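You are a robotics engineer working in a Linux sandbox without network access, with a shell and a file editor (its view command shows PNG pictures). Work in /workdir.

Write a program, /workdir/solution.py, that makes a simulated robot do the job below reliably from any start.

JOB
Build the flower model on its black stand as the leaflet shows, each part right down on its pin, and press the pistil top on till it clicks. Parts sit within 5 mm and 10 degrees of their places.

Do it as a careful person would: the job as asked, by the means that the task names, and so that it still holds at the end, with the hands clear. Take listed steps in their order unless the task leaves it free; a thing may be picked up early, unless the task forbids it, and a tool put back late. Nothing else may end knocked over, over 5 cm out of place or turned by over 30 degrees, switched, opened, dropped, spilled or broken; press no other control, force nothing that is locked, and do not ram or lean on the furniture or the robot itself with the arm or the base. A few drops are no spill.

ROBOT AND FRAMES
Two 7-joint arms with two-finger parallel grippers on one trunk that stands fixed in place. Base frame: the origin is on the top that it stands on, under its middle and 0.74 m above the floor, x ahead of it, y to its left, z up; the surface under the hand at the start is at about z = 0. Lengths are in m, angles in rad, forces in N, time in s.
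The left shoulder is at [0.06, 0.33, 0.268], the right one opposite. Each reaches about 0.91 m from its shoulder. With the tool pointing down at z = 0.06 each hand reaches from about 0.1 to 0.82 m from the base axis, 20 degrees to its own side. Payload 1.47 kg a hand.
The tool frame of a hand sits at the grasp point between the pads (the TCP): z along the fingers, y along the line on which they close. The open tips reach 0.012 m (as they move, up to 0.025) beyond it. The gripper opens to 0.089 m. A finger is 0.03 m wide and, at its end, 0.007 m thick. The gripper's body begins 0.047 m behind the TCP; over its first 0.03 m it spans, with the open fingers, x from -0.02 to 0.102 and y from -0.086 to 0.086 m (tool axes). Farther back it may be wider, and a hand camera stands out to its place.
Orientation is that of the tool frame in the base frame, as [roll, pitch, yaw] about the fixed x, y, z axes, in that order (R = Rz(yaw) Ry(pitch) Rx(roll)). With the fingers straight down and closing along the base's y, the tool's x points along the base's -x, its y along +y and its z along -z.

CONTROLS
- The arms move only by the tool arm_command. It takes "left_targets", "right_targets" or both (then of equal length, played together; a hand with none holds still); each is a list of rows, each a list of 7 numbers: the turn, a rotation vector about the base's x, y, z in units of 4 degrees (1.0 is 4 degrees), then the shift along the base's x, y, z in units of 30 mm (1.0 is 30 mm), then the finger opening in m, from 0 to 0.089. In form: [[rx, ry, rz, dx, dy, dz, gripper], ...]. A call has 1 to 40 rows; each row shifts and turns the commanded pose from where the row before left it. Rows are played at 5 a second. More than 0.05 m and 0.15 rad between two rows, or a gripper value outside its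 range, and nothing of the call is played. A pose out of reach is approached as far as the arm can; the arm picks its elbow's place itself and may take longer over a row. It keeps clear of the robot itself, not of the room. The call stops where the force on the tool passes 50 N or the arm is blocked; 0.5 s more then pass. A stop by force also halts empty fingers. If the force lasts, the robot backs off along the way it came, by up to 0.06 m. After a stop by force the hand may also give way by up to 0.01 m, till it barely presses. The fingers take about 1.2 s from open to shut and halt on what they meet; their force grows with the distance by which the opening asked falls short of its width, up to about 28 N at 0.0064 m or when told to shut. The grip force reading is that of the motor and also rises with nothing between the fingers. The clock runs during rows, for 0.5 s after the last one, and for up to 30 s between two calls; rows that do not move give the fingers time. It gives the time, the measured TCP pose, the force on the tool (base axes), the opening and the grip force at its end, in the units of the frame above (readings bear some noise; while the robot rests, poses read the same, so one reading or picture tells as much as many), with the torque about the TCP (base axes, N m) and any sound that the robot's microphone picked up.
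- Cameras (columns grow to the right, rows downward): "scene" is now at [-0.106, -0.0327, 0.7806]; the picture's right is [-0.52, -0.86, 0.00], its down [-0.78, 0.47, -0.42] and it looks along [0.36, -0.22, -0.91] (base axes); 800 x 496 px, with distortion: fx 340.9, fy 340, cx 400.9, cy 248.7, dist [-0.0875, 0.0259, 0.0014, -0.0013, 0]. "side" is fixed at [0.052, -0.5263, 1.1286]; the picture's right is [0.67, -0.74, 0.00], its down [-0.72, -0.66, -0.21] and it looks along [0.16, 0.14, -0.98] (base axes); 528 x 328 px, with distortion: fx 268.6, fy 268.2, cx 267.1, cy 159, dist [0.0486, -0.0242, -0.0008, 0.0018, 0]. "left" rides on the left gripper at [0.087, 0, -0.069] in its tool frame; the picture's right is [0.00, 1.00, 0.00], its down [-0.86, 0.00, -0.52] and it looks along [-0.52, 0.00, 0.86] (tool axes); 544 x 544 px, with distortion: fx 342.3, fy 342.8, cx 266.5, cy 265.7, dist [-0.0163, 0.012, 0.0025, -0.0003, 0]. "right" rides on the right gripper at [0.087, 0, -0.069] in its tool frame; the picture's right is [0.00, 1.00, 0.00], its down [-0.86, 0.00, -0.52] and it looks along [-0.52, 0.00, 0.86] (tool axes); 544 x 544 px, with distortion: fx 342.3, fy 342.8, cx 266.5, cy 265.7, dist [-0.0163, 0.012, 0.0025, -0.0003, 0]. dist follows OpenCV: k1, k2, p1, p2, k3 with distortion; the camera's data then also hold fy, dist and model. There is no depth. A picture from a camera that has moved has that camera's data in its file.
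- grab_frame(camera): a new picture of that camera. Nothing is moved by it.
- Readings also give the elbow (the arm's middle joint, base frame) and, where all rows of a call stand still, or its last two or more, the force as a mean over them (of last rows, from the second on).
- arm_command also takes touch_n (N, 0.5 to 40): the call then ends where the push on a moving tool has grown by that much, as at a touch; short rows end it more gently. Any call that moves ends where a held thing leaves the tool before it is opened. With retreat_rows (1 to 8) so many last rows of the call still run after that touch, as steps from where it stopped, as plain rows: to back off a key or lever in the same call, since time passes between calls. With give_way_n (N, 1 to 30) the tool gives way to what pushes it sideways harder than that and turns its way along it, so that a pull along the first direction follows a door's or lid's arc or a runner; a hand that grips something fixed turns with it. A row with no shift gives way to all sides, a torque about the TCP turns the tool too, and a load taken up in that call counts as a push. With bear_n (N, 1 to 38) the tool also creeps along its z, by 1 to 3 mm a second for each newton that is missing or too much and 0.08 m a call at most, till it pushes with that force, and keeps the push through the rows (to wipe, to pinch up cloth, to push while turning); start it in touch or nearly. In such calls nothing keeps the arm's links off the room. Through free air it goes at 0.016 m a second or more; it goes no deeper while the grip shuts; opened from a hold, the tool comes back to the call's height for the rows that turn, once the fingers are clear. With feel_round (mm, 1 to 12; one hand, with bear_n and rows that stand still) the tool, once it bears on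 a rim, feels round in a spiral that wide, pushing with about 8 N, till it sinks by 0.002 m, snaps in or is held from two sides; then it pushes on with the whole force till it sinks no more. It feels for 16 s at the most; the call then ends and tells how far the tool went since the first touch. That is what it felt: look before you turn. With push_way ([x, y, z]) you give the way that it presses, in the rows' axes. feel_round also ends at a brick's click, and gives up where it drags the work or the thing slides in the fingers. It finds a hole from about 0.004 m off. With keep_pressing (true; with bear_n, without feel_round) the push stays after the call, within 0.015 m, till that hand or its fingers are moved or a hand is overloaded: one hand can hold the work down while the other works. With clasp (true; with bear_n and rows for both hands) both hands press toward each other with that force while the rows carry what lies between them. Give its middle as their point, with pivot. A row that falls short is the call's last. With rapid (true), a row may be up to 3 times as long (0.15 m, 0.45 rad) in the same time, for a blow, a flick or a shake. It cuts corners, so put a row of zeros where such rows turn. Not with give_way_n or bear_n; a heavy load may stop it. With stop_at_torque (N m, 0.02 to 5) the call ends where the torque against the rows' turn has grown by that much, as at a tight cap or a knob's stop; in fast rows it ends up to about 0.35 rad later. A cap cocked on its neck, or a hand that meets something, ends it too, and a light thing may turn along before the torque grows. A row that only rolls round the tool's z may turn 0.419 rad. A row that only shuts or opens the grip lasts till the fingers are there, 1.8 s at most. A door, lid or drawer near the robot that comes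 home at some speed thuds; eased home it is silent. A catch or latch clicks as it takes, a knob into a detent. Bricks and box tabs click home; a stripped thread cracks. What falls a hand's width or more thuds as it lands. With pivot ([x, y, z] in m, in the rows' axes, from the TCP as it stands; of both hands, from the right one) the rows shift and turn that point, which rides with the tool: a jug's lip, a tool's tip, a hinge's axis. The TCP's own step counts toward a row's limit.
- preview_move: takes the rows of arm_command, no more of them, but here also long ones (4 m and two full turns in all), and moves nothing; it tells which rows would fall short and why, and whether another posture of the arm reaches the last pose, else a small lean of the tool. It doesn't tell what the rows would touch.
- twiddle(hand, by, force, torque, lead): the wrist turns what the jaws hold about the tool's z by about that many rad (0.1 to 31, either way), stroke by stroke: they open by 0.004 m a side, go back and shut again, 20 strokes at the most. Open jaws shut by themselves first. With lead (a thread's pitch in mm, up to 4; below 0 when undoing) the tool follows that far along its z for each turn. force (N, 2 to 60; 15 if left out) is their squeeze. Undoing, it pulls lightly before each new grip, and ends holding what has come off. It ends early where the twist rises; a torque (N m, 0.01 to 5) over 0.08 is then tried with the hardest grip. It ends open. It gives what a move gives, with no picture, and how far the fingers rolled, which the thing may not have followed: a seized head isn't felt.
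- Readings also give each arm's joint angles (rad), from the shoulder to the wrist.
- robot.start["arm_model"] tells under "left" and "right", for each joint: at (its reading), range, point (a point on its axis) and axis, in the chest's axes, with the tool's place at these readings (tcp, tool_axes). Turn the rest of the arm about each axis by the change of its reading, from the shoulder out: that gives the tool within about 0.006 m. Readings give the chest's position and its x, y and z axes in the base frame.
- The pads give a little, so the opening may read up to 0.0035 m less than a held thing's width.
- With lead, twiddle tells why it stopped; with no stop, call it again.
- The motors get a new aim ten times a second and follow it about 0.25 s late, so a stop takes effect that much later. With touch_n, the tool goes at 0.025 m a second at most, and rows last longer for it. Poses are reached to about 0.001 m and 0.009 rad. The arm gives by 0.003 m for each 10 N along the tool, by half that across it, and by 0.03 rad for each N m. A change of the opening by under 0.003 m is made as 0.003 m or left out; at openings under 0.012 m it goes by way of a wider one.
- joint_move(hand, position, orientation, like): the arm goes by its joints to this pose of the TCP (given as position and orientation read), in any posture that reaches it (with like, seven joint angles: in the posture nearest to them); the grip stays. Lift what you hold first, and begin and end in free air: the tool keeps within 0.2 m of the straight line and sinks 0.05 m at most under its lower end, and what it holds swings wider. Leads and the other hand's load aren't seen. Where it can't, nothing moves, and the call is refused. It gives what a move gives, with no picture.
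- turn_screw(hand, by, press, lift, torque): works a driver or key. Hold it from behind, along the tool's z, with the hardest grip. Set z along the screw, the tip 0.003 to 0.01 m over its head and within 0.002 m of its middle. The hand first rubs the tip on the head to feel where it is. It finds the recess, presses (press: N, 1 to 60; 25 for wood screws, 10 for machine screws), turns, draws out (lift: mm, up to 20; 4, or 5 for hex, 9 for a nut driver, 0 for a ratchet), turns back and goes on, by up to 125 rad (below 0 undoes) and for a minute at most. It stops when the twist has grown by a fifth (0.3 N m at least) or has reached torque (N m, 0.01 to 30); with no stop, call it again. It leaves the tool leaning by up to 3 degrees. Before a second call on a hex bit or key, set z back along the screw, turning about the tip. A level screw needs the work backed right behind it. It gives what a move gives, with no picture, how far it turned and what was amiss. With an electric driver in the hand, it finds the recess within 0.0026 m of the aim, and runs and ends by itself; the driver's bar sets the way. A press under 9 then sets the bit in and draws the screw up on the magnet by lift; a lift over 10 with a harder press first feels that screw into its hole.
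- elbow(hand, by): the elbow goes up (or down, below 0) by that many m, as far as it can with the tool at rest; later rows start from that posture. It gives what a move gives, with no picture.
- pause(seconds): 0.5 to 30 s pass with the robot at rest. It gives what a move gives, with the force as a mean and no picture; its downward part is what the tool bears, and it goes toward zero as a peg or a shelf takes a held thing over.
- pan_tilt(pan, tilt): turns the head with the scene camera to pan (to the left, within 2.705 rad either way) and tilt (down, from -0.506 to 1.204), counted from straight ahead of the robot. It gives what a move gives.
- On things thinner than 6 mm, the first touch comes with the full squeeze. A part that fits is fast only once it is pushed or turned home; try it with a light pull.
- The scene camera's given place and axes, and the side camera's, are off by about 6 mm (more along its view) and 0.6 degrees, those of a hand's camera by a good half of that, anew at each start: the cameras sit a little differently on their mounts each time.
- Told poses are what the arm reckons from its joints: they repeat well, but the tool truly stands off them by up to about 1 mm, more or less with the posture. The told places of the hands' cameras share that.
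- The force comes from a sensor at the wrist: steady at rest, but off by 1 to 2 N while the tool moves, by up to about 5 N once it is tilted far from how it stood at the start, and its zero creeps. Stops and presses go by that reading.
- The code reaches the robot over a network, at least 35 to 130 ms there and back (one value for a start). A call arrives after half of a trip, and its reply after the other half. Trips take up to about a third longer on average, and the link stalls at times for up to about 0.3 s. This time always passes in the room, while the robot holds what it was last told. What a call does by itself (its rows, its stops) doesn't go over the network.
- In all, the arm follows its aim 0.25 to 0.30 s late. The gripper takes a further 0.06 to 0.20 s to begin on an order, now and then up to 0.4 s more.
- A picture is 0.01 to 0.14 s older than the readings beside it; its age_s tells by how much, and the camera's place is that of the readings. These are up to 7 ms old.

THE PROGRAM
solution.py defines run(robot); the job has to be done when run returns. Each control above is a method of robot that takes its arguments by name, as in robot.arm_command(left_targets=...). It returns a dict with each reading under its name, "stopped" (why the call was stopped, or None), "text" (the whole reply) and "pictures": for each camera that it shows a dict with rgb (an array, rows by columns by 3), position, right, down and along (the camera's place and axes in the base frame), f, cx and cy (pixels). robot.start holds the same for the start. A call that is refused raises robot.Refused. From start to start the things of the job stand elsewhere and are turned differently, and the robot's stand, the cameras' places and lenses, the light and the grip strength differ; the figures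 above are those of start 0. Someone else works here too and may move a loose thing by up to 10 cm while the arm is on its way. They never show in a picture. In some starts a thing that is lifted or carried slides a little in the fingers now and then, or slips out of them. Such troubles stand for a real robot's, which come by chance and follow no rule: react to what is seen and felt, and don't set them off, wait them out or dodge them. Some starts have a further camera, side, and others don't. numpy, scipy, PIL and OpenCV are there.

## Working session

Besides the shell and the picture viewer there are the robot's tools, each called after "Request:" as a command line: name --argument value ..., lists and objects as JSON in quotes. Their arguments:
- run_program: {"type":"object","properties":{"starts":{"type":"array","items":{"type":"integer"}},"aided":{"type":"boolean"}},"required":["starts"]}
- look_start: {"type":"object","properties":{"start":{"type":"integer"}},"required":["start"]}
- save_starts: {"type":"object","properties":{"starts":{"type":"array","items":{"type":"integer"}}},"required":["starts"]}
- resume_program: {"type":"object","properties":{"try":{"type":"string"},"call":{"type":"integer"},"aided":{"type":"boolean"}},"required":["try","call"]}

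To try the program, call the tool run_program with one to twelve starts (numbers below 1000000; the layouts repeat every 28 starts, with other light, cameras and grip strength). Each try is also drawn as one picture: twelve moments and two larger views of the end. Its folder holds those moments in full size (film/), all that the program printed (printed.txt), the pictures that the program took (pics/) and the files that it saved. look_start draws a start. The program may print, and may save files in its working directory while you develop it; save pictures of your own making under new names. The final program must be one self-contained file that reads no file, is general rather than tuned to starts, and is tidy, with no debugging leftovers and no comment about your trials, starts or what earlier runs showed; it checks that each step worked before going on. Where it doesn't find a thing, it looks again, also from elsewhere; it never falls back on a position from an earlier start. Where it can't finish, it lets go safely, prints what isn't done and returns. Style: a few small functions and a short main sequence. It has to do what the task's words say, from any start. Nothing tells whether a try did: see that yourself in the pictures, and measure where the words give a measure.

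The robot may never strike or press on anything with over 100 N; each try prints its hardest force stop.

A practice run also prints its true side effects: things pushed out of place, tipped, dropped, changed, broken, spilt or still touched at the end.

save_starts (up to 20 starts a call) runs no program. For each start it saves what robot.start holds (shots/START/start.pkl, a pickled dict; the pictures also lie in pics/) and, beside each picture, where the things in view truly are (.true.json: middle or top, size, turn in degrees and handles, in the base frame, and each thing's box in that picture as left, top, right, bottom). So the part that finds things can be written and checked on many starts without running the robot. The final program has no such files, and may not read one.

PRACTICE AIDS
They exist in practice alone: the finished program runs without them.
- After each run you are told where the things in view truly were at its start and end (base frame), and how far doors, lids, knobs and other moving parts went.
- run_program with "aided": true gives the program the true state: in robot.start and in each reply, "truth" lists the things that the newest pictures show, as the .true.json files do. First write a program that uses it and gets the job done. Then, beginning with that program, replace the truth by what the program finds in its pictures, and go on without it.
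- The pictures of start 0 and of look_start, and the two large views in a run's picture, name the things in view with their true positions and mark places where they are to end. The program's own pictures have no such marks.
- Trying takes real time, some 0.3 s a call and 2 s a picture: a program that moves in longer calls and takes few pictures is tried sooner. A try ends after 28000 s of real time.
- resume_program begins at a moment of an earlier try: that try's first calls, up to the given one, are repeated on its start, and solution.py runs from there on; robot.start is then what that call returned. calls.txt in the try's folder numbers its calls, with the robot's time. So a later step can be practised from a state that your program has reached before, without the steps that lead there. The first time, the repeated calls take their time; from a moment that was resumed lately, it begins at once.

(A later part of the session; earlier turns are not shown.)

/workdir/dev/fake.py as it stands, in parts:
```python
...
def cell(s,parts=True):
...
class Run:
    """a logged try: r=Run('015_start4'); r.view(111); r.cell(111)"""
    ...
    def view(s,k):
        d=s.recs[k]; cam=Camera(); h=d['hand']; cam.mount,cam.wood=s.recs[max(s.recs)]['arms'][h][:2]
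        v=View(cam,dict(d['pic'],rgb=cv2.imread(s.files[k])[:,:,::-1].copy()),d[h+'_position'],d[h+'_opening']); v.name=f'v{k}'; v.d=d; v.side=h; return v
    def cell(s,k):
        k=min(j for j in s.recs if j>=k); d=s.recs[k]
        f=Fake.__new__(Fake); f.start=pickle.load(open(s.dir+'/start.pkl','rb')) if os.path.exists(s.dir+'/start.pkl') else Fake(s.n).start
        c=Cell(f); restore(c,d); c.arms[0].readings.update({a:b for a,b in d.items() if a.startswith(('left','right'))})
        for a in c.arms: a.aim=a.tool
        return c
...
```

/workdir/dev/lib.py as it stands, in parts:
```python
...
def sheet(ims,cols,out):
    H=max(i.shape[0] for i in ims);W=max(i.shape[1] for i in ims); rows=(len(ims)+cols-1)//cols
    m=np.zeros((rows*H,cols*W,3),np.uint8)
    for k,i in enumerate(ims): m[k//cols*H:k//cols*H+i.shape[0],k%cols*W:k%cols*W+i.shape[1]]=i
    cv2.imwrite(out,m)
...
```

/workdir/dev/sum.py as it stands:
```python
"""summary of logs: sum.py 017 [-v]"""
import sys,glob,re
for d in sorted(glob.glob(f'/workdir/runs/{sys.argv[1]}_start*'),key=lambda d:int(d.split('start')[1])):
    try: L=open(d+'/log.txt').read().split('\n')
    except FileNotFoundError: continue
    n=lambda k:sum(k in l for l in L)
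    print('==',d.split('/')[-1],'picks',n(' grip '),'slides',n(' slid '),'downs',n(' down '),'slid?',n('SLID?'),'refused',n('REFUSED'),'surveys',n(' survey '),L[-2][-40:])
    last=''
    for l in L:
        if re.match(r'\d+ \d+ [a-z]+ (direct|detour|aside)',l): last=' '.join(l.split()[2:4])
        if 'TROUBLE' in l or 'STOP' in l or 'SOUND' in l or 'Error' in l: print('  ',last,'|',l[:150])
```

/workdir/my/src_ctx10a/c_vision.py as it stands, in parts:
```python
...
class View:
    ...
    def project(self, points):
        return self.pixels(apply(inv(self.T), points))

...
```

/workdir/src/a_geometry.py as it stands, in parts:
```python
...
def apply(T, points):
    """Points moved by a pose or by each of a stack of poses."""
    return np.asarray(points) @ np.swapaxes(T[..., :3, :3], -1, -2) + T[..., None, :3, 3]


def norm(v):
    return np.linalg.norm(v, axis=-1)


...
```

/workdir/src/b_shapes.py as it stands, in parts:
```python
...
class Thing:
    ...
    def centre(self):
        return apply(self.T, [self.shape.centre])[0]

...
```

Request:
run_program --starts '[14,15,16,17,18,19,20,21]'

```text
start 14: the program ran to its end; ended at 1950 s after 918 calls; force stops 0; side effects: none; picture: runs/029_start14/film.png
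truly, at the start (base frame, m): flower model stand middle [0.292, 0.051, 0.058], turned -75.0 degrees; model leaf middle [0.497, 0.391, 0.009], turned -69.0 degrees; model leaf middle [0.301, -0.382, 0.013], turned 31.0 degrees; narrow sepal middle [0.351, -0.183, 0.02], turned 160.0 degrees; model petal middle [0.246, 0.424, 0.036], turned 0.0 degrees; stamen middle [0.259, -0.159, 0.042], turned -80.0 degrees; narrow sepal middle [0.234, -0.11, 0.01], turned -1.0 degrees; model petal middle [0.246, 0.341, 0.036], turned 0.0 degrees; stamen middle [0.266, -0.198, 0.042], turned -80.0 degrees; narrow sepal middle [0.361, -0.247, 0.027], turned 10.0 degrees; model petal middle [0.245, 0.258, 0.036], turned 0.0 degrees; stamen middle [0.272, -0.236, 0.042], turned -80.0 degrees; narrow sepal middle [0.565, -0.373, 0.01], turned -78.0 degrees; model petal middle [0.361, 0.34, 0.036], turned 0.0 degrees; stamen middle [0.279, -0.275, 0.042], turned -80.0 degrees; narrow sepal middle [0.378, -0.343, 0.027], turned 10.0 degrees
truly, at the end (base frame, m): flower model stand middle [0.292, 0.051, 0.058], turned -75.0 degrees; model leaf middle [0.19, 0.128, 0.039], turned 143.0 degrees; model leaf middle [0.241, -0.067, 0.039], turned -113.0 degrees; narrow sepal middle [0.244, 0.126, 0.088], turned 123.0 degrees; model petal middle [0.206, 0.084, 0.107], turned 159.0 degrees; stamen middle [0.29, 0.02, 0.112], turned -103.0 degrees; narrow sepal middle [0.287, -0.038, 0.088], turned -93.0 degrees; model petal middle [0.234, -0.02, 0.107], turned -129.0 degrees; stamen middle [0.275, 0.077, 0.112], turned -11.0 degrees; narrow sepal middle [0.205, 0.028, 0.088], turned -165.0 degrees; model petal middle [0.38, 0.074, 0.106], turned 15.0 degrees; stamen middle [0.262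, 0.043, 0.112], turned 71.0 degrees; narrow sepal middle [0.348, 0.12, 0.088], turned 51.0 degrees; model petal middle [0.341, -0.026, 0.106], turned -57.0 degrees; stamen middle [0.321, 0.04, 0.112], turned 158.0 degrees; narrow sepal middle [0.375, 0.018, 0.088], turned -21.0 degrees

start 15: the program ran to its end; ended at 1662 s after 805 calls; force stops 0; side effects: none; picture: runs/029_start15/film.png
truly, at the start (base frame, m): flower model stand middle [0.304, 0.066, 0.058], turned -95.0 degrees; model leaf middle [0.415, 0.411, 0.029], turned 2.0 degrees; model leaf middle [0.264, -0.395, 0.01], turned -18.0 degrees; narrow sepal middle [0.537, -0.236, 0.01], turned 23.0 degrees; model petal middle [0.302, 0.406, 0.036], turned 2.0 degrees; stamen middle [0.323, -0.141, 0.042], turned -90.0 degrees; narrow sepal middle [0.189, -0.128, 0.01], turned -126.0 degrees; model petal middle [0.305, 0.323, 0.036], turned 2.0 degrees; stamen middle [0.323, -0.18, 0.042], turned -90.0 degrees; narrow sepal middle [0.125, -0.235, 0.01], turned -96.0 degrees; model petal middle [0.309, 0.241, 0.036], turned 2.0 degrees; stamen middle [0.323, -0.219, 0.042], turned -90.0 degrees; narrow sepal middle [0.472, -0.298, 0.016], turned 13.0 degrees; model petal middle [0.42, 0.328, 0.036], turned 2.0 degrees; stamen middle [0.323, -0.258, 0.042], turned -90.0 degrees; narrow sepal middle [0.256, -0.299, 0.02], turned 162.0 degrees
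truly, at the end (base frame, m): flower model stand middle [0.304, 0.066, 0.058], turned -95.0 degrees; model leaf middle [0.216, -0.028, 0.039], turned -133.0 degrees; model leaf middle [0.233, 0.173, 0.039], turned 123.0 degrees; narrow sepal middle [0.38, 0.112, 0.088], turned 31.0 degrees; model petal middle [0.324, -0.023, 0.106], turned -77.0 degrees; stamen middle [0.297, 0.096, 0.112], turned -45.0 degrees; narrow sepal middle [0.268, -0.016, 0.088], turned -114.0 degrees; model petal middle [0.339, 0.15, 0.107], turned 67.0 degrees; stamen middle [0.273, 0.068, 0.112], turned 48.0 degrees; narrow sepal middle [0.283, 0.153, 0.088], turned 103.0 degrees; model petal middle [0.234, 0.126, 0.106], turned 139.0 degrees; stamen middle [0.327, 0.046, 0.112], turned 122.0 degrees; narrow sepal middle [0.371, 0.007, 0.088], turned -41.0 degrees; model petal middle [0.225, 0.019, 0.106], turned -149.0 degrees; stamen middle [0.33, 0.082, 0.112], turned -108.0 degrees; narrow sepal middle [0.215, 0.074, 0.088], turned 175.0 degrees

start 16: the program ran to its end; ended at 1895 s after 947 calls; force stops 0; side effects: none; picture: runs/029_start16/film.png
truly, at the start (base frame, m): flower model stand middle [0.319, -0.246, 0.058], turned -94.0 degrees; model leaf middle [0.324, 0.144, 0.014], turned 8.0 degrees; model leaf middle [0.283, -0.633, 0.029], turned 0.0 degrees; narrow sepal middle [0.469, -0.164, 0.01], turned 106.0 degrees; model petal middle [0.143, 0.108, 0.036], turned 3.0 degrees; stamen middle [0.323, -0.441, 0.042], turned -90.0 degrees; narrow sepal middle [0.42, -0.41, 0.014], turned -58.0 degrees; model petal middle [0.148, 0.025, 0.036], turned 3.0 degrees; stamen middle [0.323, -0.48, 0.042], turned -90.0 degrees; narrow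 sepal middle [0.242, -0.392, 0.01], turned 7.0 degrees; model petal middle [0.152, -0.058, 0.036], turned 3.0 degrees; stamen middle [0.323, -0.519, 0.042], turned -90.0 degrees; narrow sepal middle [0.095, -0.597, 0.01], turned 176.0 degrees; model petal middle [0.262, 0.031, 0.036], turned 3.0 degrees; stamen middle [0.323, -0.558, 0.042], turned -90.0 degrees; narrow sepal middle [0.428, -0.677, 0.013], turned 34.0 degrees
truly, at the end (base frame, m): flower model stand middle [0.319, -0.246, 0.058], turned -94.0 degrees; model leaf middle [0.233, -0.341, 0.039], turned -132.0 degrees; model leaf middle [0.246, -0.14, 0.039], turned 124.0 degrees; narrow sepal middle [0.296, -0.159, 0.088], turned 104.0 degrees; model petal middle [0.342, -0.334, 0.107], turned -75.0 degrees; stamen middle [0.288, -0.244, 0.112], turned -15.0 degrees; narrow sepal middle [0.23, -0.24, 0.088], turned 176.0 degrees; model petal middle [0.248, -0.188, 0.107], turned 140.0 degrees; stamen middle [0.311, -0.216, 0.112], turned -86.0 degrees; narrow sepal middle [0.285, -0.328, 0.088], turned -114.0 degrees; model petal middle [0.352, -0.16, 0.107], turned 68.0 degrees; stamen middle [0.343, -0.265, 0.112], turned 132.0 degrees; narrow sepal middle [0.388, -0.302, 0.088], turned -40.0 degrees; model petal middle [0.242, -0.295, 0.106], turned -148.0 degrees; stamen middle [0.345, -0.229, 0.112], turned -160.0 degrees; narrow sepal middle [0.394, -0.198, 0.088], turned 32.0 degrees

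start 17: the program ran to its end; ended at 1611 s after 845 calls; force stops 0; side effects: none; picture: runs/029_start17/film.png
truly, at the start (base frame, m): flower model stand middle [0.338, -0.335, 0.058], turned 93.0 degrees; model leaf middle [0.488, 0.087, 0.009], turned -86.0 degrees; model leaf middle [0.299, -0.764, 0.013], turned 94.0 degrees; narrow sepal middle [0.395, -0.666, 0.02], turned -141.0 degrees; model petal middle [0.255, 0.04, 0.01], turned -21.0 degrees; stamen middle [0.323, -0.541, 0.042], turned -90.0 degrees; narrow sepal middle [0.528, -0.709, 0.01], turned -175.0 degrees; model petal middle [0.126, -0.116, 0.005], turned 59.0 degrees; stamen middle [0.323, -0.58, 0.042], turned -90.0 degrees; narrow sepal middle [0.16, -0.442, 0.01], turned -165.0 degrees; model petal middle [0.279, -0.164, 0.036], turned -2.0 degrees; stamen middle [0.323, -0.619, 0.042], turned -90.0 degrees; narrow sepal middle [0.382, -0.797, 0.016], turned -89.0 degrees; model petal middle [0.397, -0.085, 0.036], turned -2.0 degrees; stamen middle [0.323, -0.658, 0.042], turned -90.0 degrees; narrow sepal middle [0.142, -0.516, 0.01], turned -3.0 degrees
truly, at the end (base frame, m): flower model stand middle [0.338, -0.335, 0.058], turned 93.0 degrees; model leaf middle [0.411, -0.229, 0.039], turned 55.0 degrees; model leaf middle [0.423, -0.431, 0.039], turned -49.0 degrees; narrow sepal middle [0.263, -0.286, 0.088], turned 147.0 degrees; model petal middle [0.315, -0.423, 0.106], turned -105.0 degrees; stamen middle [0.35, -0.363, 0.112], turned 118.0 degrees; narrow sepal middle [0.269, -0.391, 0.088], turned -141.0 degrees; model petal middle [0.247, -0.34, 0.106], turned -177.0 degrees; stamen middle [0.369, -0.333, 0.112], turned -122.0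 degrees; narrow sepal middle [0.371, -0.418, 0.088], turned -69.0 degrees; model petal middle [0.416, -0.384, 0.107], turned -32.0 degrees; stamen middle [0.313, -0.318, 0.112], turned -40.0 degrees; narrow sepal middle [0.361, -0.248, 0.088], turned 75.0 degrees; model petal middle [0.305, -0.249, 0.106], turned 111.0 degrees; stamen middle [0.315, -0.354, 0.112], turned 25.0 degrees; narrow sepal middle [0.428, -0.33, 0.088], turned 3.0 degrees

start 18: the program ran to its end; ended at 1402 s after 757 calls; force stops 0; side effects: none; picture: runs/029_start18/film.png
truly, at the start (base frame, m): flower model stand middle [0.348, 0.071, 0.058], turned -91.0 degrees; model leaf middle [0.414, 0.406, 0.029], turned -3.0 degrees; model leaf middle [0.284, -0.333, 0.029], turned 0.0 degrees; narrow sepal middle [0.434, -0.294, 0.014], turned 173.0 degrees; model petal middle [0.301, 0.411, 0.036], turned -3.0 degrees; stamen middle [0.323, -0.141, 0.042], turned -90.0 degrees; narrow sepal middle [0.452, -0.232, 0.016], turned -33.0 degrees; model petal middle [0.297, 0.328, 0.036], turned -3.0 degrees; stamen middle [0.323, -0.18, 0.042], turned -90.0 degrees; narrow sepal middle [0.033, -0.202, 0.01], turned -149.0 degrees; model petal middle [0.126, 0.19, 0.005], turned -33.0 degrees; stamen middle [0.323, -0.219, 0.042], turned -90.0 degrees; narrow sepal middle [0.386, -0.409, 0.01], turned -22.0 degrees; model petal middle [0.412, 0.323, 0.036], turned -3.0 degrees; stamen middle [0.323, -0.258, 0.042], turned -90.0 degrees; narrow sepal middle [0.18, -0.245, 0.013], turned -172.0 degrees
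truly, at the end (base frame, m): flower model stand middle [0.348, 0.071, 0.058], turned -91.0 degrees; model leaf middle [0.268, -0.029, 0.039], turned -129.0 degrees; model leaf middle [0.271, 0.174, 0.039], turned 127.0 degrees; narrow sepal middle [0.42, 0.018, 0.088], turned -37.0 degrees; model petal middle [0.375, -0.016, 0.106], turned -73.0 degrees; stamen middle [0.339, 0.101, 0.112], turned -66.0 degrees; narrow sepal middle [0.322, 0.157, 0.088], turned 107.0 degrees; model petal middle [0.273, 0.019, 0.107], turned -145.0 degrees; stamen middle [0.318, 0.072, 0.112], turned -14.0 degrees; narrow sepal middle [0.422, 0.122, 0.088], turned 35.0 degrees; model petal middle [0.44, 0.07, 0.106], turned -1.0 degrees; stamen middle [0.373, 0.053, 0.112], turned 125.0 degrees; narrow sepal middle [0.319, -0.013, 0.088], turned -109.0 degrees; model petal middle [0.378, 0.158, 0.106], turned 71.0 degrees; stamen middle [0.374, 0.089, 0.112], turned -161.0 degrees; narrow sepal middle [0.259, 0.073, 0.088], turned 179.0 degrees

start 19: the program ran to its end; ended at 2145 s after 1074 calls; force stops 0; side effects: none; picture: runs/029_start19/film.png
truly, at the start (base frame, m): flower model stand middle [0.352, 0.072, 0.058], turned 90.0 degrees; model leaf middle [0.446, 0.461, 0.014], turned 72.0 degrees; model leaf middle [0.271, -0.384, 0.013], turned 48.0 degrees; narrow sepal middle [0.109, -0.022, 0.01], turned 139.0 degrees; model petal middle [0.297, 0.407, 0.036], turned 0.0 degrees; stamen middle [0.33, -0.133, 0.042], turned -86.0 degrees; narrow sepal middle [0.457, -0.135, 0.016], turned -57.0 degrees; model petal middle [0.296, 0.324, 0.036], turned 0.0 degrees; stamen middle [0.333, -0.172, 0.042], turned -86.0 degrees; narrow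 sepal middle [0.421, -0.298, 0.02], turned 95.0 degrees; model petal middle [0.296, 0.241, 0.036], turned 0.0 degrees; stamen middle [0.336, -0.21, 0.042], turned -86.0 degrees; narrow sepal middle [0.38, -0.403, 0.01], turned -5.0 degrees; model petal middle [0.411, 0.324, 0.036], turned 0.0 degrees; stamen middle [0.339, -0.249, 0.042], turned -86.0 degrees; narrow sepal middle [0.157, -0.271, 0.01], turned -115.0 degrees
truly, at the end (base frame, m): flower model stand middle [0.352, 0.072, 0.058], turned 90.0 degrees; model leaf middle [0.431, 0.173, 0.039], turned 52.0 degrees; model leaf middle [0.432, -0.029, 0.039], turned -52.0 degrees; narrow sepal middle [0.442, 0.072, 0.088], turned 0.0 degrees; model petal middle [0.324, 0.159, 0.107], turned 108.0 degrees; stamen middle [0.362, 0.043, 0.112], turned 103.0 degrees; narrow sepal middle [0.381, -0.013, 0.088], turned -72.0 degrees; model petal middle [0.325, -0.016, 0.107], turned -108.0 degrees; stamen middle [0.384, 0.072, 0.112], turned 175.0 degrees; narrow sepal middle [0.28, 0.123, 0.088], turned 144.0 degrees; model petal middle [0.426, 0.126, 0.106], turned 36.0 degrees; stamen middle [0.327, 0.09, 0.112], turned -48.0 degrees; narrow sepal middle [0.38, 0.157, 0.088], turned 72.0 degrees; model petal middle [0.427, 0.018, 0.106], turned -36.0 degrees; stamen middle [0.362, 0.101, 0.112], turned -103.0 degrees; narrow sepal middle [0.281, 0.019, 0.088], turned -144.0 degrees

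start 20: the program did not end by itself; ended at 46 s after 39 calls; force stops 0; side effects: none; picture: runs/029_start20/film.png
truly, at the start (base frame, m): flower model stand middle [0.315, -0.36, 0.058], turned -90.0 degrees; model leaf middle [0.37, 0.052, 0.019], turned -7.0 degrees; model leaf middle [0.289, -0.726, 0.029], turned 0.0 degrees; narrow sepal middle [0.154, -0.496, 0.01], turned 90.0 degrees; model petal middle [0.134, -0.168, 0.005], turned -81.0 degrees; narrow sepal middle [0.418, -0.592, 0.02], turned -166.0 degrees; model petal middle [0.297, -0.061, 0.036], turned -3.0 degrees; stamen middle [0.329, -0.573, 0.042], turned -90.0 degrees; narrow sepal middle [0.243, -0.535, 0.014], turned 2.0 degrees; model petal middle [0.293, -0.143, 0.036], turned -3.0 degrees; stamen middle [0.329, -0.612, 0.042], turned -90.0 degrees; narrow sepal middle [0.053, -0.646, 0.01], turned -162.0 degrees; model petal middle [0.412, -0.066, 0.036], turned -3.0 degrees; stamen middle [0.329, -0.651, 0.042], turned -90.0 degrees; narrow sepal middle [0.392, -0.733, 0.02], turned 148.0 degrees; model petal middle [0.431, -0.187, 0.011], turned -110.0 degrees
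truly, at the end (base frame, m): flower model stand middle [0.315, -0.36, 0.058], turned -90.0 degrees; model leaf middle [0.37, 0.052, 0.019], turned -7.0 degrees; model leaf middle [0.289, -0.726, 0.029], turned 0.0 degrees; narrow sepal middle [0.154, -0.496, 0.01], turned 90.0 degrees; model petal middle [0.134, -0.168, 0.005], turned -81.0 degrees; stamen middle [0.329, -0.534, 0.042], turned -90.0 degrees; narrow sepal middle [0.418, -0.592, 0.02], turned -166.0 degrees; model petal middle [0.297, -0.061, 0.036], turned -3.0 degrees; stamen middle [0.329, -0.573, 0.042], turned -90.0 degrees; narrow sepal middle [0.243, -0.535, 0.014], turned 2.0 degrees; model petal middle [0.293, -0.143, 0.036], turned -3.0 degrees; stamen middle [0.329, -0.612, 0.042], turned -90.0 degrees; narrow sepal middle [0.053, -0.646, 0.01], turned -162.0 degrees; model petal middle [0.412, -0.066, 0.036], turned -3.0 degrees; stamen middle [0.329, -0.651, 0.042], turned -90.0 degrees; narrow sepal middle [0.392, -0.733, 0.02], turned 148.0 degrees

start 21: the program ran to its end; ended at 2057 s after 1035 calls; force stops 0; side effects: none; picture: runs/029_start21/film.png
truly, at the start (base frame, m): flower model stand middle [0.29, -0.252, 0.058], turned -85.0 degrees; model leaf middle [0.57, 0.079, 0.009], turned -118.0 degrees; model leaf middle [0.283, -0.633, 0.029], turned 0.0 degrees; narrow sepal middle [0.445, -0.677, 0.016], turned -46.0 degrees; model petal middle [0.336, 0.146, 0.005], turned -34.0 degrees; stamen middle [0.323, -0.441, 0.042], turned -90.0 degrees; narrow sepal middle [0.331, -0.399, 0.01], turned -9.0 degrees; model petal middle [0.16, 0.015, 0.036], turned 4.0 degrees; stamen middle [0.323, -0.48, 0.042], turned -90.0 degrees; narrow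 sepal middle [0.536, -0.555, 0.01], turned -30.0 degrees; model petal middle [0.166, -0.067, 0.036], turned 4.0 degrees; stamen middle [0.323, -0.519, 0.042], turned -90.0 degrees; narrow sepal middle [0.132, -0.512, 0.01], turned -160.0 degrees; model petal middle [0.275, 0.024, 0.036], turned 4.0 degrees; stamen middle [0.323, -0.558, 0.042], turned -90.0 degrees; narrow sepal middle [0.123, -0.635, 0.01], turned -89.0 degrees
truly, at the end (base frame, m): flower model stand middle [0.29, -0.252, 0.058], turned -85.0 degrees; model leaf middle [0.22, -0.36, 0.039], turned -123.0 degrees; model leaf middle [0.203, -0.158, 0.039], turned 133.0 degrees; narrow sepal middle [0.357, -0.193, 0.088], turned 41.0 degrees; model petal middle [0.212, -0.205, 0.107], turned 149.0 degrees; stamen middle [0.278, -0.224, 0.112], turned -31.0 degrees; narrow sepal middle [0.27, -0.339, 0.088], turned -103.0 degrees; model petal middle [0.221, -0.312, 0.106], turned -139.0 degrees; stamen middle [0.259, -0.255, 0.112], turned 52.0 degrees; narrow sepal middle [0.201, -0.26, 0.088], turned -175.0 degrees; model petal middle [0.311, -0.163, 0.106], turned 77.0 degrees; stamen middle [0.317, -0.268, 0.112], turned 135.0 degrees; narrow sepal middle [0.255, -0.17, 0.088], turned 113.0 degrees; model petal middle [0.381, -0.244, 0.106], turned 5.0 degrees; stamen middle [0.314, -0.232, 0.112], turned -85.0 degrees; narrow sepal middle [0.367, -0.298, 0.088], turned -31.0 degrees
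```

```bash
cd /workdir; cat runs/029_start20/log.txt runs/029_start20/printed.txt; tail -3 runs/029_start20/calls.txt; ls runs/029_start20; sort -k3 -n my/mem.txt | head -5; grep -n "^12:[12]" my/mem.txt | awk 'NR>20 && NR<80'
```

```text
39 46 survey [315.1 -359.7  0.6][-0. -0. 0.] sep82 sep81 sep75 sep71 sep71 sta71 cor71 sta70 cup69 lea69 pet68 sta68 sta68 pet68 pet66 sta66 lea62 pet58 pet54 pis48
37 44.6 s grab_frame
38 46.3 s joint_move
39 46.4 s grab_frame
calls.txt
film
film.png
log.txt
pics
printed.txt
solution.py
start.pkl
views.pkl
12:22:36 avail 953 233 221 219 206 346 842 672 
12:24:47 avail 972 676 233 253 237 222 924 244 
12:21:45 avail 1403 528 262 265 534 260 263 268 262 
12:45:13 avail 1473 271 283 273 577 309 300 255 
12:31:29 avail 1523 196 235 260 277 745 278 228 
102:12:13:22 avail 3361 323 
103:12:13:32 avail 3381 323 
104:12:13:42 avail 3380 323 
105:12:13:52 avail 3380 323 
106:12:14:02 avail 3377 323 
107:12:14:12 avail 3375 323 
108:12:14:22 avail 3003 688 
109:12:14:32 avail 3176 524 
110:12:14:42 avail 3337 320 
111:12:14:52 avail 3395 266 
112:12:15:02 avail 3407 266 
113:12:15:12 avail 3383 273 
114:12:15:22 avail 3382 292 
115:12:15:32 avail 3387 292 
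116:12:15:42 avail 3398 263 
117:12:15:52 avail 3403 272 
118:12:16:02 avail 3397 263 
119:12:16:13 avail 3054 663 
120:12:16:23 avail 3429 275 
121:12:16:33 avail 3427 294 
122:12:16:43 avail 3421 294 
123:12:16:53 avail 3406 303 
124:12:17:03 avail 3424 284 
125:12:17:13 avail 3428 275 
126:12:17:23 avail 3651 
127:12:17:33 avail 3651 
128:12:17:43 avail 3651 
129:12:17:53 avail 3651 
130:12:18:03 avail 3606 92 
131:12:18:13 avail 3227 167 137 137 137 
132:12:18:23 avail 3119 188 172 172 178 
133:12:18:33 avail 2662 199 194 194 199 137 137 137 127 
134:12:18:43 avail 2470 218 199 203 204 178 167 178 172 
135:12:18:53 avail 2337 233 219 221 225 199 188 199 194 
136:12:19:03 avail 2243 231 234 241 255 204 199 209 199 
137:12:19:13 avail 2104 249 249 272 242 219 216 224 215 
138:12:19:23 avail 2043 260 238 272 242 239 236 243 234 
139:12:19:34 avail 2023 260 238 265 254 243 251 243 244 
140:12:19:44 avail 1965 260 251 265 254 269 255 268 249 
141:12:19:54 avail 1953 260 251 265 263 269 278 268 236 
142:12:20:04 avail 1962 260 262 265 263 237 242 268 236 
143:12:20:14 avail 1951 260 262 265 263 249 255 268 261 
144:12:20:24 avail 1938 260 262 265 263 260 260 268 261 
145:12:20:34 avail 1926 260 262 265 263 260 263 268 262 
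146:12:20:45 avail 1911 260 262 265 263 260 263 268 262 
147:12:20:55 avail 1907 260 262 265 263 260 263 268 262 
148:12:21:05 avail 1907 260 262 265 263 260 263 268 262 
149:12:21:15 avail 1901 260 262 265 263 260 263 268 262 
150:12:21:25 avail 1894 260 262 265 263 260 263 268 262 
151:12:21:35 avail 1915 274 262 265 263 260 263 268 262 
152:12:21:45 avail 1403 528 262 265 534 260 263 268 262 
153:12:21:55 avail 1869 232 262 265 347 260 263 268 262 
154:12:22:06 avail 1874 232 262 265 347 260 263 268 262 
155:12:22:16 avail 1895 232 328 265 247 260 263 268 262 
156:12:22:26 avail 1983 232 264 265 247 260 263 268 262 
157:12:22:36 avail 953 233 221 219 206 346 842 672 
158:12:22:46 avail 2142 233 233 220 235 210 232 220 
159:12:22:56 avail 1996 238 233 204 235 203 232 220 
160:12:23:06 avail 1949 192 233 204 488 203 237 225 
```

```bash
cd /workdir; python dev/sum.py 029 | cut -c1-220
```

```text
== 029_start14 picks 26 slides 23 downs 6 slid? 7 refused 5 surveys 1 918 1950 END real 2457 cpu 379
   pistil direct | 585 1300   SOUND snap
== 029_start15 picks 24 slides 21 downs 4 slid? 4 refused 5 surveys 1 805 1662 END real 2170 cpu 314
   pistil direct | 457 984   SOUND snap
== 029_start16 picks 25 slides 23 downs 3 slid? 7 refused 14 surveys 3 947 1895 END real 2364 cpu 350
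   sepal direct | 244 470   STOP joint_move stopped (left hand): the held thing left the tool; the commanded pose is now the measured one
   sepal direct | 244 470 TROUBLE the left arm was stopped on its way
   sepal direct | 246 472 TROUBLE a sepal has slipped out
   pistil direct | 553 1136   SOUND snap
   stamen direct | 697 1393   SOUND thud
   stamen direct | 697 1393   STOP joint_move stopped (right hand): the held thing left the tool; the commanded pose is now the measured one
   stamen direct | 697 1393 TROUBLE the right arm was stopped on its way
   stamen direct | 699 1395 TROUBLE a stamen has slipped out
== 029_start17 picks 25 slides 20 downs 3 slid? 0 refused 5 surveys 2 845 1611 END real 2056 cpu 275
    | 53 115   STOP arm_command stopped in row 9 (right hand): the held thing left the tool; the commanded pose is now the measured one
    | 57 121 TROUBLE a petal didn't come along
   leaf direct | 128 282   STOP arm_command stopped in row 3 (right hand): the held thing left the tool; the commanded pose is now the measured one
   leaf direct | 129 282 TROUBLE a leaf has slipped out
   pistil direct | 498 983   SOUND snap
== 029_start18 picks 21 slides 23 downs 1 slid? 2 refused 6 surveys 1 757 1402 END real 1815 cpu 204
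   pistil direct | 409 751   SOUND snap
== 029_start19 picks 26 slides 23 downs 3 slid? 3 refused 7 surveys 4 1074 2145 END real 2623 cpu 427
   pistil detour | 361 700   SOUND thud
   pistil detour | 361 700   STOP arm_command stopped in row 3 (left hand): the held thing left the tool; the commanded pose is now the measured one
   pistil detour | 362 700 TROUBLE a pistil has slipped out
   pistil detour | 422 820   STOP arm_command stopped in row 12 (left hand): the held thing left the tool; the commanded pose is now the measured one
   pistil detour | 426 826 TROUBLE a pistil didn't come along
   pistil detour | 494 987   SOUND snap
   petal direct | 772 1485   SOUND thud
   petal direct | 772 1485   STOP joint_move stopped (left hand): the held thing left the tool; the commanded pose is now the measured one
   petal direct | 772 1485 TROUBLE the left arm was stopped on its way
   petal direct | 774 1487 TROUBLE a petal has slipped out
   petal direct | 933 1855 TROUBLE no way to take a petal
   petal direct | 1021 2041   SOUND thud
   petal direct | 1021 2041   STOP arm_command stopped in row 4 (left hand): the held thing left the tool; the commanded pose is now the measured one
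== 029_start20 picks 0 slides 0 downs 0 slid? 0 refused 0 surveys 1 et68 pet66 sta66 lea62 pet58 pet54 pis48
== 029_start21 picks 29 slides 20 downs 7 slid? 6 refused 14 surveys 2 1035 2057 END real 2635 cpu 423
   leaf direct | 97 205   STOP arm_command stopped in row 11 (left hand): the held thing left the tool; the commanded pose is now the measured one
   leaf direct | 101 210 TROUBLE a leaf didn't come along
   pistil direct | 541 1120   SOUND snap
   petal direct | 783 1558   SOUND thud
   petal direct | 783 1558   STOP joint_move stopped (left hand): the held thing left the tool; the commanded pose is now the measured one
   petal direct | 783 1558 TROUBLE the left arm was stopped on its way
   petal direct | 785 1560 TROUBLE a petal has slipped out
```

View /workdir/runs/029_start19/film.png

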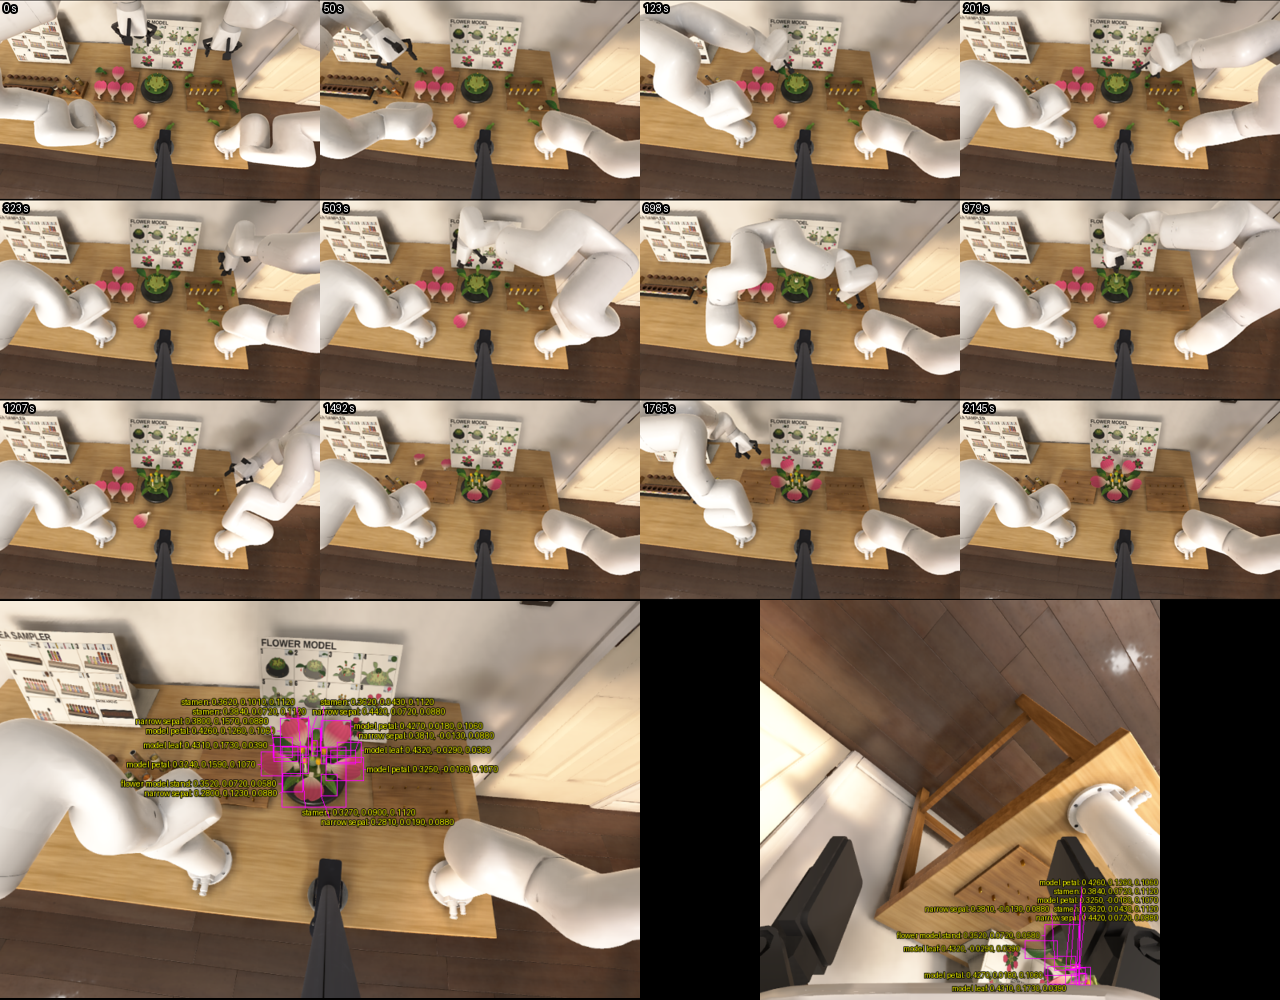

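```bash
cd /workdir; cat dev/v.py; cat dev/fake.py; ls runs/028_start9/pics | head -40; grep -n "inspect" runs/029_start14/log.txt | grep "stamen\|core\|cup\|pistil" | cut -c1-120
```

```text
"""v.py run k k k [kinds=..] -> my/v.png"""
from fake import *
r=Run(sys.argv[1]); ks=[int(a) for a in sys.argv[2:] if a.isdigit()]
kinds=next((a[6:].split(',') for a in sys.argv if a.startswith('kinds=')),[])
ims=[cv2.resize(r.draw(min(j for j in r.recs if j>=k),kinds or ['none']),(400,400),interpolation=cv2.INTER_AREA) for k in ks]
sheet(ims,min(4,len(ims)),'/workdir/my/v.png')
from lib import *
class Fake:
    class Refused(Exception): pass
    def __init__(s,n): s.start=pickle.load(open(f'/workdir/shots/{n}/start.pkl','rb'))
def cell(s,parts=True):
    c=Cell(Fake(s))
    for h,(m,w) in pickle.load(open(f'/workdir/my/cal{s}.pkl','rb')).items():
        a=c.arms[h=='right']; a.camera.mount,a.camera.wood=m,w
    c.things=[Thing(*x) for f in ('furn','parts')[:1+parts] for x in pickle.load(open(f'/workdir/my/{f}{s}.pkl','rb'))]
    c.stand=c.things[0]
    room=c.room()
    for a in c.arms: a.wall=c.things[3].points[:,0].max()+0.055
    for arm in c.arms[::-1]+c.arms:
        place=np.array([0.12,0.7*np.sign(arm.chain.shoulder[1]),0.38])
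        q,_=min((arm.postures([pose(p=place)@pointing_down(h)],room) for h in np.arange(8)*np.pi/4),key=lambda f:f[1])
        if q is not None: arm.readings[arm.hand+'_joint angles']=q; arm.bulk=arm.balls()
    return c
exec(open('/workdir/dev/xlog.py').read().split("_call, _picture")[0]); exec("def snapshot"+open('/workdir/dev/xlog.py').read().split("def snapshot")[1].split("def call(")[0])
def log(*a): print(*a)
class Run:
    """a logged try: r=Run('015_start4'); r.view(111); r.cell(111)"""
    def __init__(s,name):
        s.dir=f'/workdir/runs/{name}'; s.n=int(name.split('start')[1]); s.recs={}
        with open(s.dir+'/views.pkl','rb') as f:
            while True:
                try: d=pickle.load(f); s.recs[d['call']]=d
                except EOFError: break
        s.files=dict(zip(sorted(s.recs),[f for f in sorted(glob.glob(s.dir+'/pics/*.png'),key=lambda f:int(os.path.basename(f).split('_')[0])) if not os.path.basename(f).startswith('000')]))
    def view(s,k):
        d=s.recs[k]; cam=Camera(); h=d['hand']; cam.mount,cam.wood=s.recs[max(s.recs)]['arms'][h][:2]
        v=View(cam,dict(d['pic'],rgb=cv2.imread(s.files[k])[:,:,::-1].copy()),d[h+'_position'],d[h+'_opening']); v.name=f'v{k}'; v.d=d; v.side=h; return v
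    def cell(s,k):
        k=min(j for j in s.recs if j>=k); d=s.recs[k]
        f=Fake.__new__(Fake); f.start=pickle.load(open(s.dir+'/start.pkl','rb')) if os.path.exists(s.dir+'/start.pkl') else Fake(s.n).start
        c=Cell(f); restore(c,d); c.arms[0].readings.update({a:b for a,b in d.items() if a.startswith(('left','right'))})
        for a in c.arms: a.aim=a.tool
        return c
    def draw(s,k,kinds=None,things=None):
        v=s.view(k); c=s.cell(k); im=v.rgb[:,:,::-1].copy()
        for t in things or [t for t in c.things+[a.part for a in c.arms if a.part] if kinds is None or t.kind in kinds]:
            for a in v.outline(t.shape,t.T,v.hand)[1][::2]: cv2.circle(im,tuple((a*16).round().astype(int)),10,(255,255,0),-1,cv2.LINE_AA,4)
        im=im[::-1,::-1].copy(); cv2.putText(im,v.name,(3,14),0,0.5,(255,0,0),1); return im
import lib
lib.log,lib.fmt,lib.tiltof,lib.describe,lib.state=log,fmt,tiltof,describe,state
000_left.json
000_left.png
000_right.json
000_right.png
000_scene.json
000_scene.png
000_side.json
000_side.png
006_right.json
006_right.png
008_right.json
008_right.png
011_right.json
011_right.png
013_right.json
013_right.png
016_right.json
016_right.png
018_right.json
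018_right.png
020_right.json
020_right.png
023_right.json
023_right.png
032_left.json
032_left.png
034_left.json
034_left.png
036_left.json
036_left.png
039_left.json
039_left.png
041_left.json
041_left.png
043_left.json
043_left.png
046_left.json
046_left.png
048_left.json
048_left.png
42:145 345   inspect core 2 0.48 moved [-0.6 -0.6  0.1] tilt 0
50:170 394   inspect core 2 0.52 moved [-0.2 -0.1  1.2] tilt 0
52:180 442   inspect stamen 2 0.69 moved [-0.4 -0.3  0.2] tilt 0
60:206 496   inspect stamen 2 0.76 moved [-0.2  0.2  0.3] tilt 0
195:476 1050   inspect cup 2 0.95 moved [0.4 0.1 0.2] tilt 0
212:510 1127   inspect core 2 0.53 moved [ 0.3 -0.2 -1.1] tilt 0
229:539 1188   inspect pistil 2 0.5 moved [-0.7 -0.3 -1.4] tilt 88
266:596 1319   inspect stamen 2 0.52 moved [-1.4 -0.7 -0.1] tilt 1
283:630 1390   inspect stamen 2 0.55 moved [0.9 1.6 0.5] tilt 1
300:665 1462   inspect stamen 2 0.66 moved [-0.1 -0.3 -0.2] tilt 0
317:694 1515   inspect stamen 2 0.6 moved [-0.1  0.3 -0.5] tilt 1
334:727 1582   inspect stamen 2 0.7 moved [ 0.5  0.  -0.6] tilt 0
```

```bash
cd /workdir/dev; cat > t39.py <<'EOF'
from fake import *
ims=[]
def add(name,k,kind,half=45):
    r=Run(name); ks=[j for j in sorted(r.recs) if j<=k][-2:]
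    for j in ks:
        v=r.view(j); c=r.cell(j)
        ps=[t for t in c.things if t.kind==kind]
        p=min(ps,key=lambda t:norm(v.project(t.centre[None])[0]-272)); u=v.project(p.centre[None])[0]
        im=cv2.getRectSubPix(v.rgb[:,:,::-1].copy(),(2*half,2*half),tuple(map(float,u)))
        ims.append(cv2.resize(im,(320,320),interpolation=cv2.INTER_CUBIC))
add('028_start9',45,'core'); add('028_start9',61,'core'); add('029_start14',510,'core'); add('029_start14',596,'stamen',70); add('029_start14',665,'stamen',70); add('029_start14',539,'pistil',80)
sheet(ims,4,'/workdir/my/v.png')
EOF
OMP_NUM_THREADS=1 python t39.py
```

```text
(no output)
```

View /workdir/my/v.png

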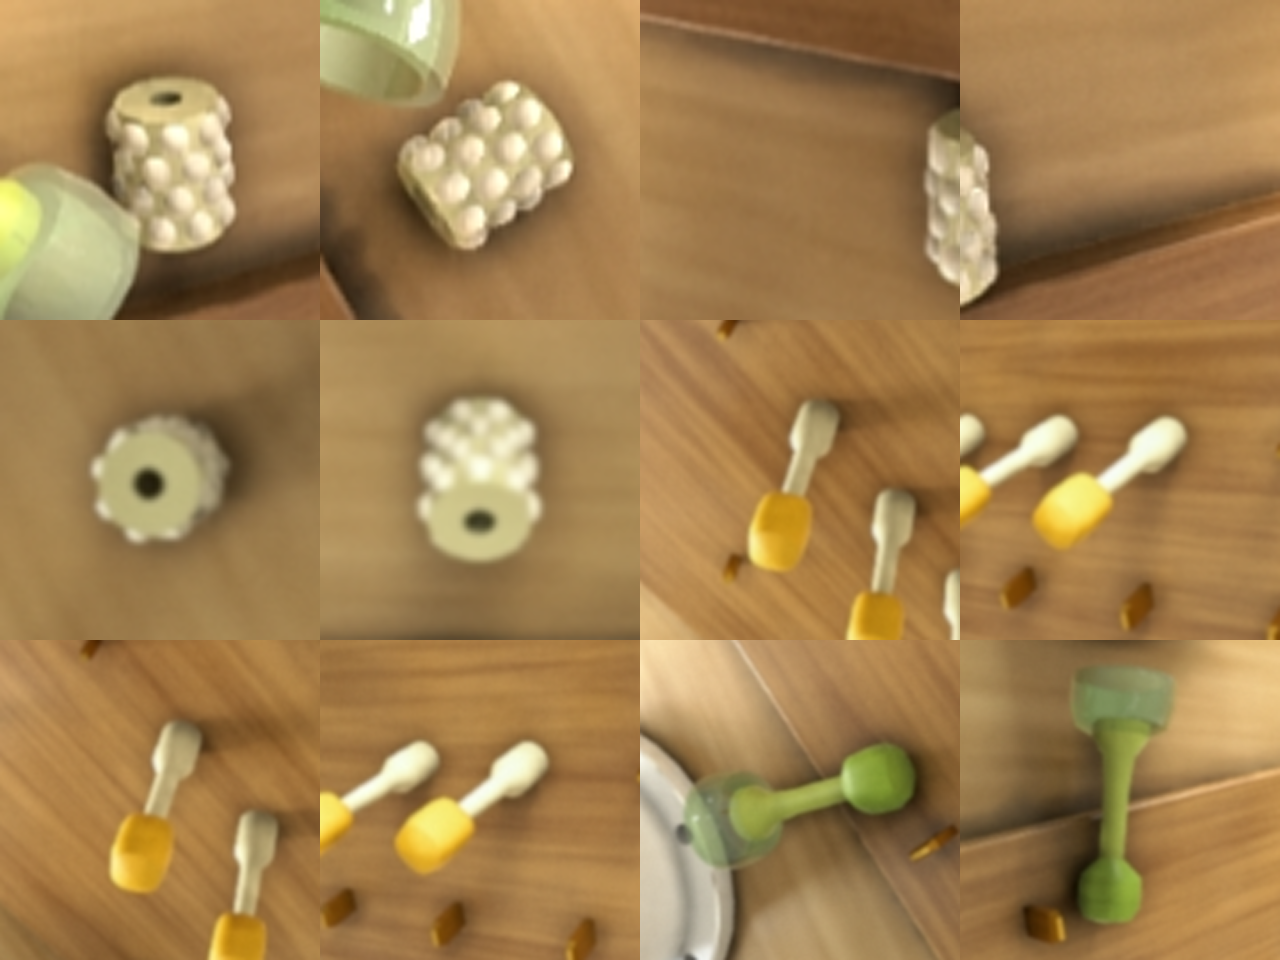

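```bash
cd /workdir/dev; cat > t39.py <<'EOF'
from fake import *
ims=[]
for name in ('029_start14','029_start19'):
    r=Run(name)
    for j in sorted(r.recs)[-4:]:
        v=r.view(j); c=r.cell(j); u=v.project(apply(c.stand.T,[(0,0,0.12)]))[0]
        im=cv2.getRectSubPix(v.rgb[:,:,::-1].copy(),(200,200),tuple(map(float,u)))
        ims.append(cv2.resize(im,(400,400),interpolation=cv2.INTER_CUBIC)[::-1,::-1].copy())
sheet(ims,4,'/workdir/my/v.png')
EOF
OMP_NUM_THREADS=1 python t39.py
```

```text
(no output)
```

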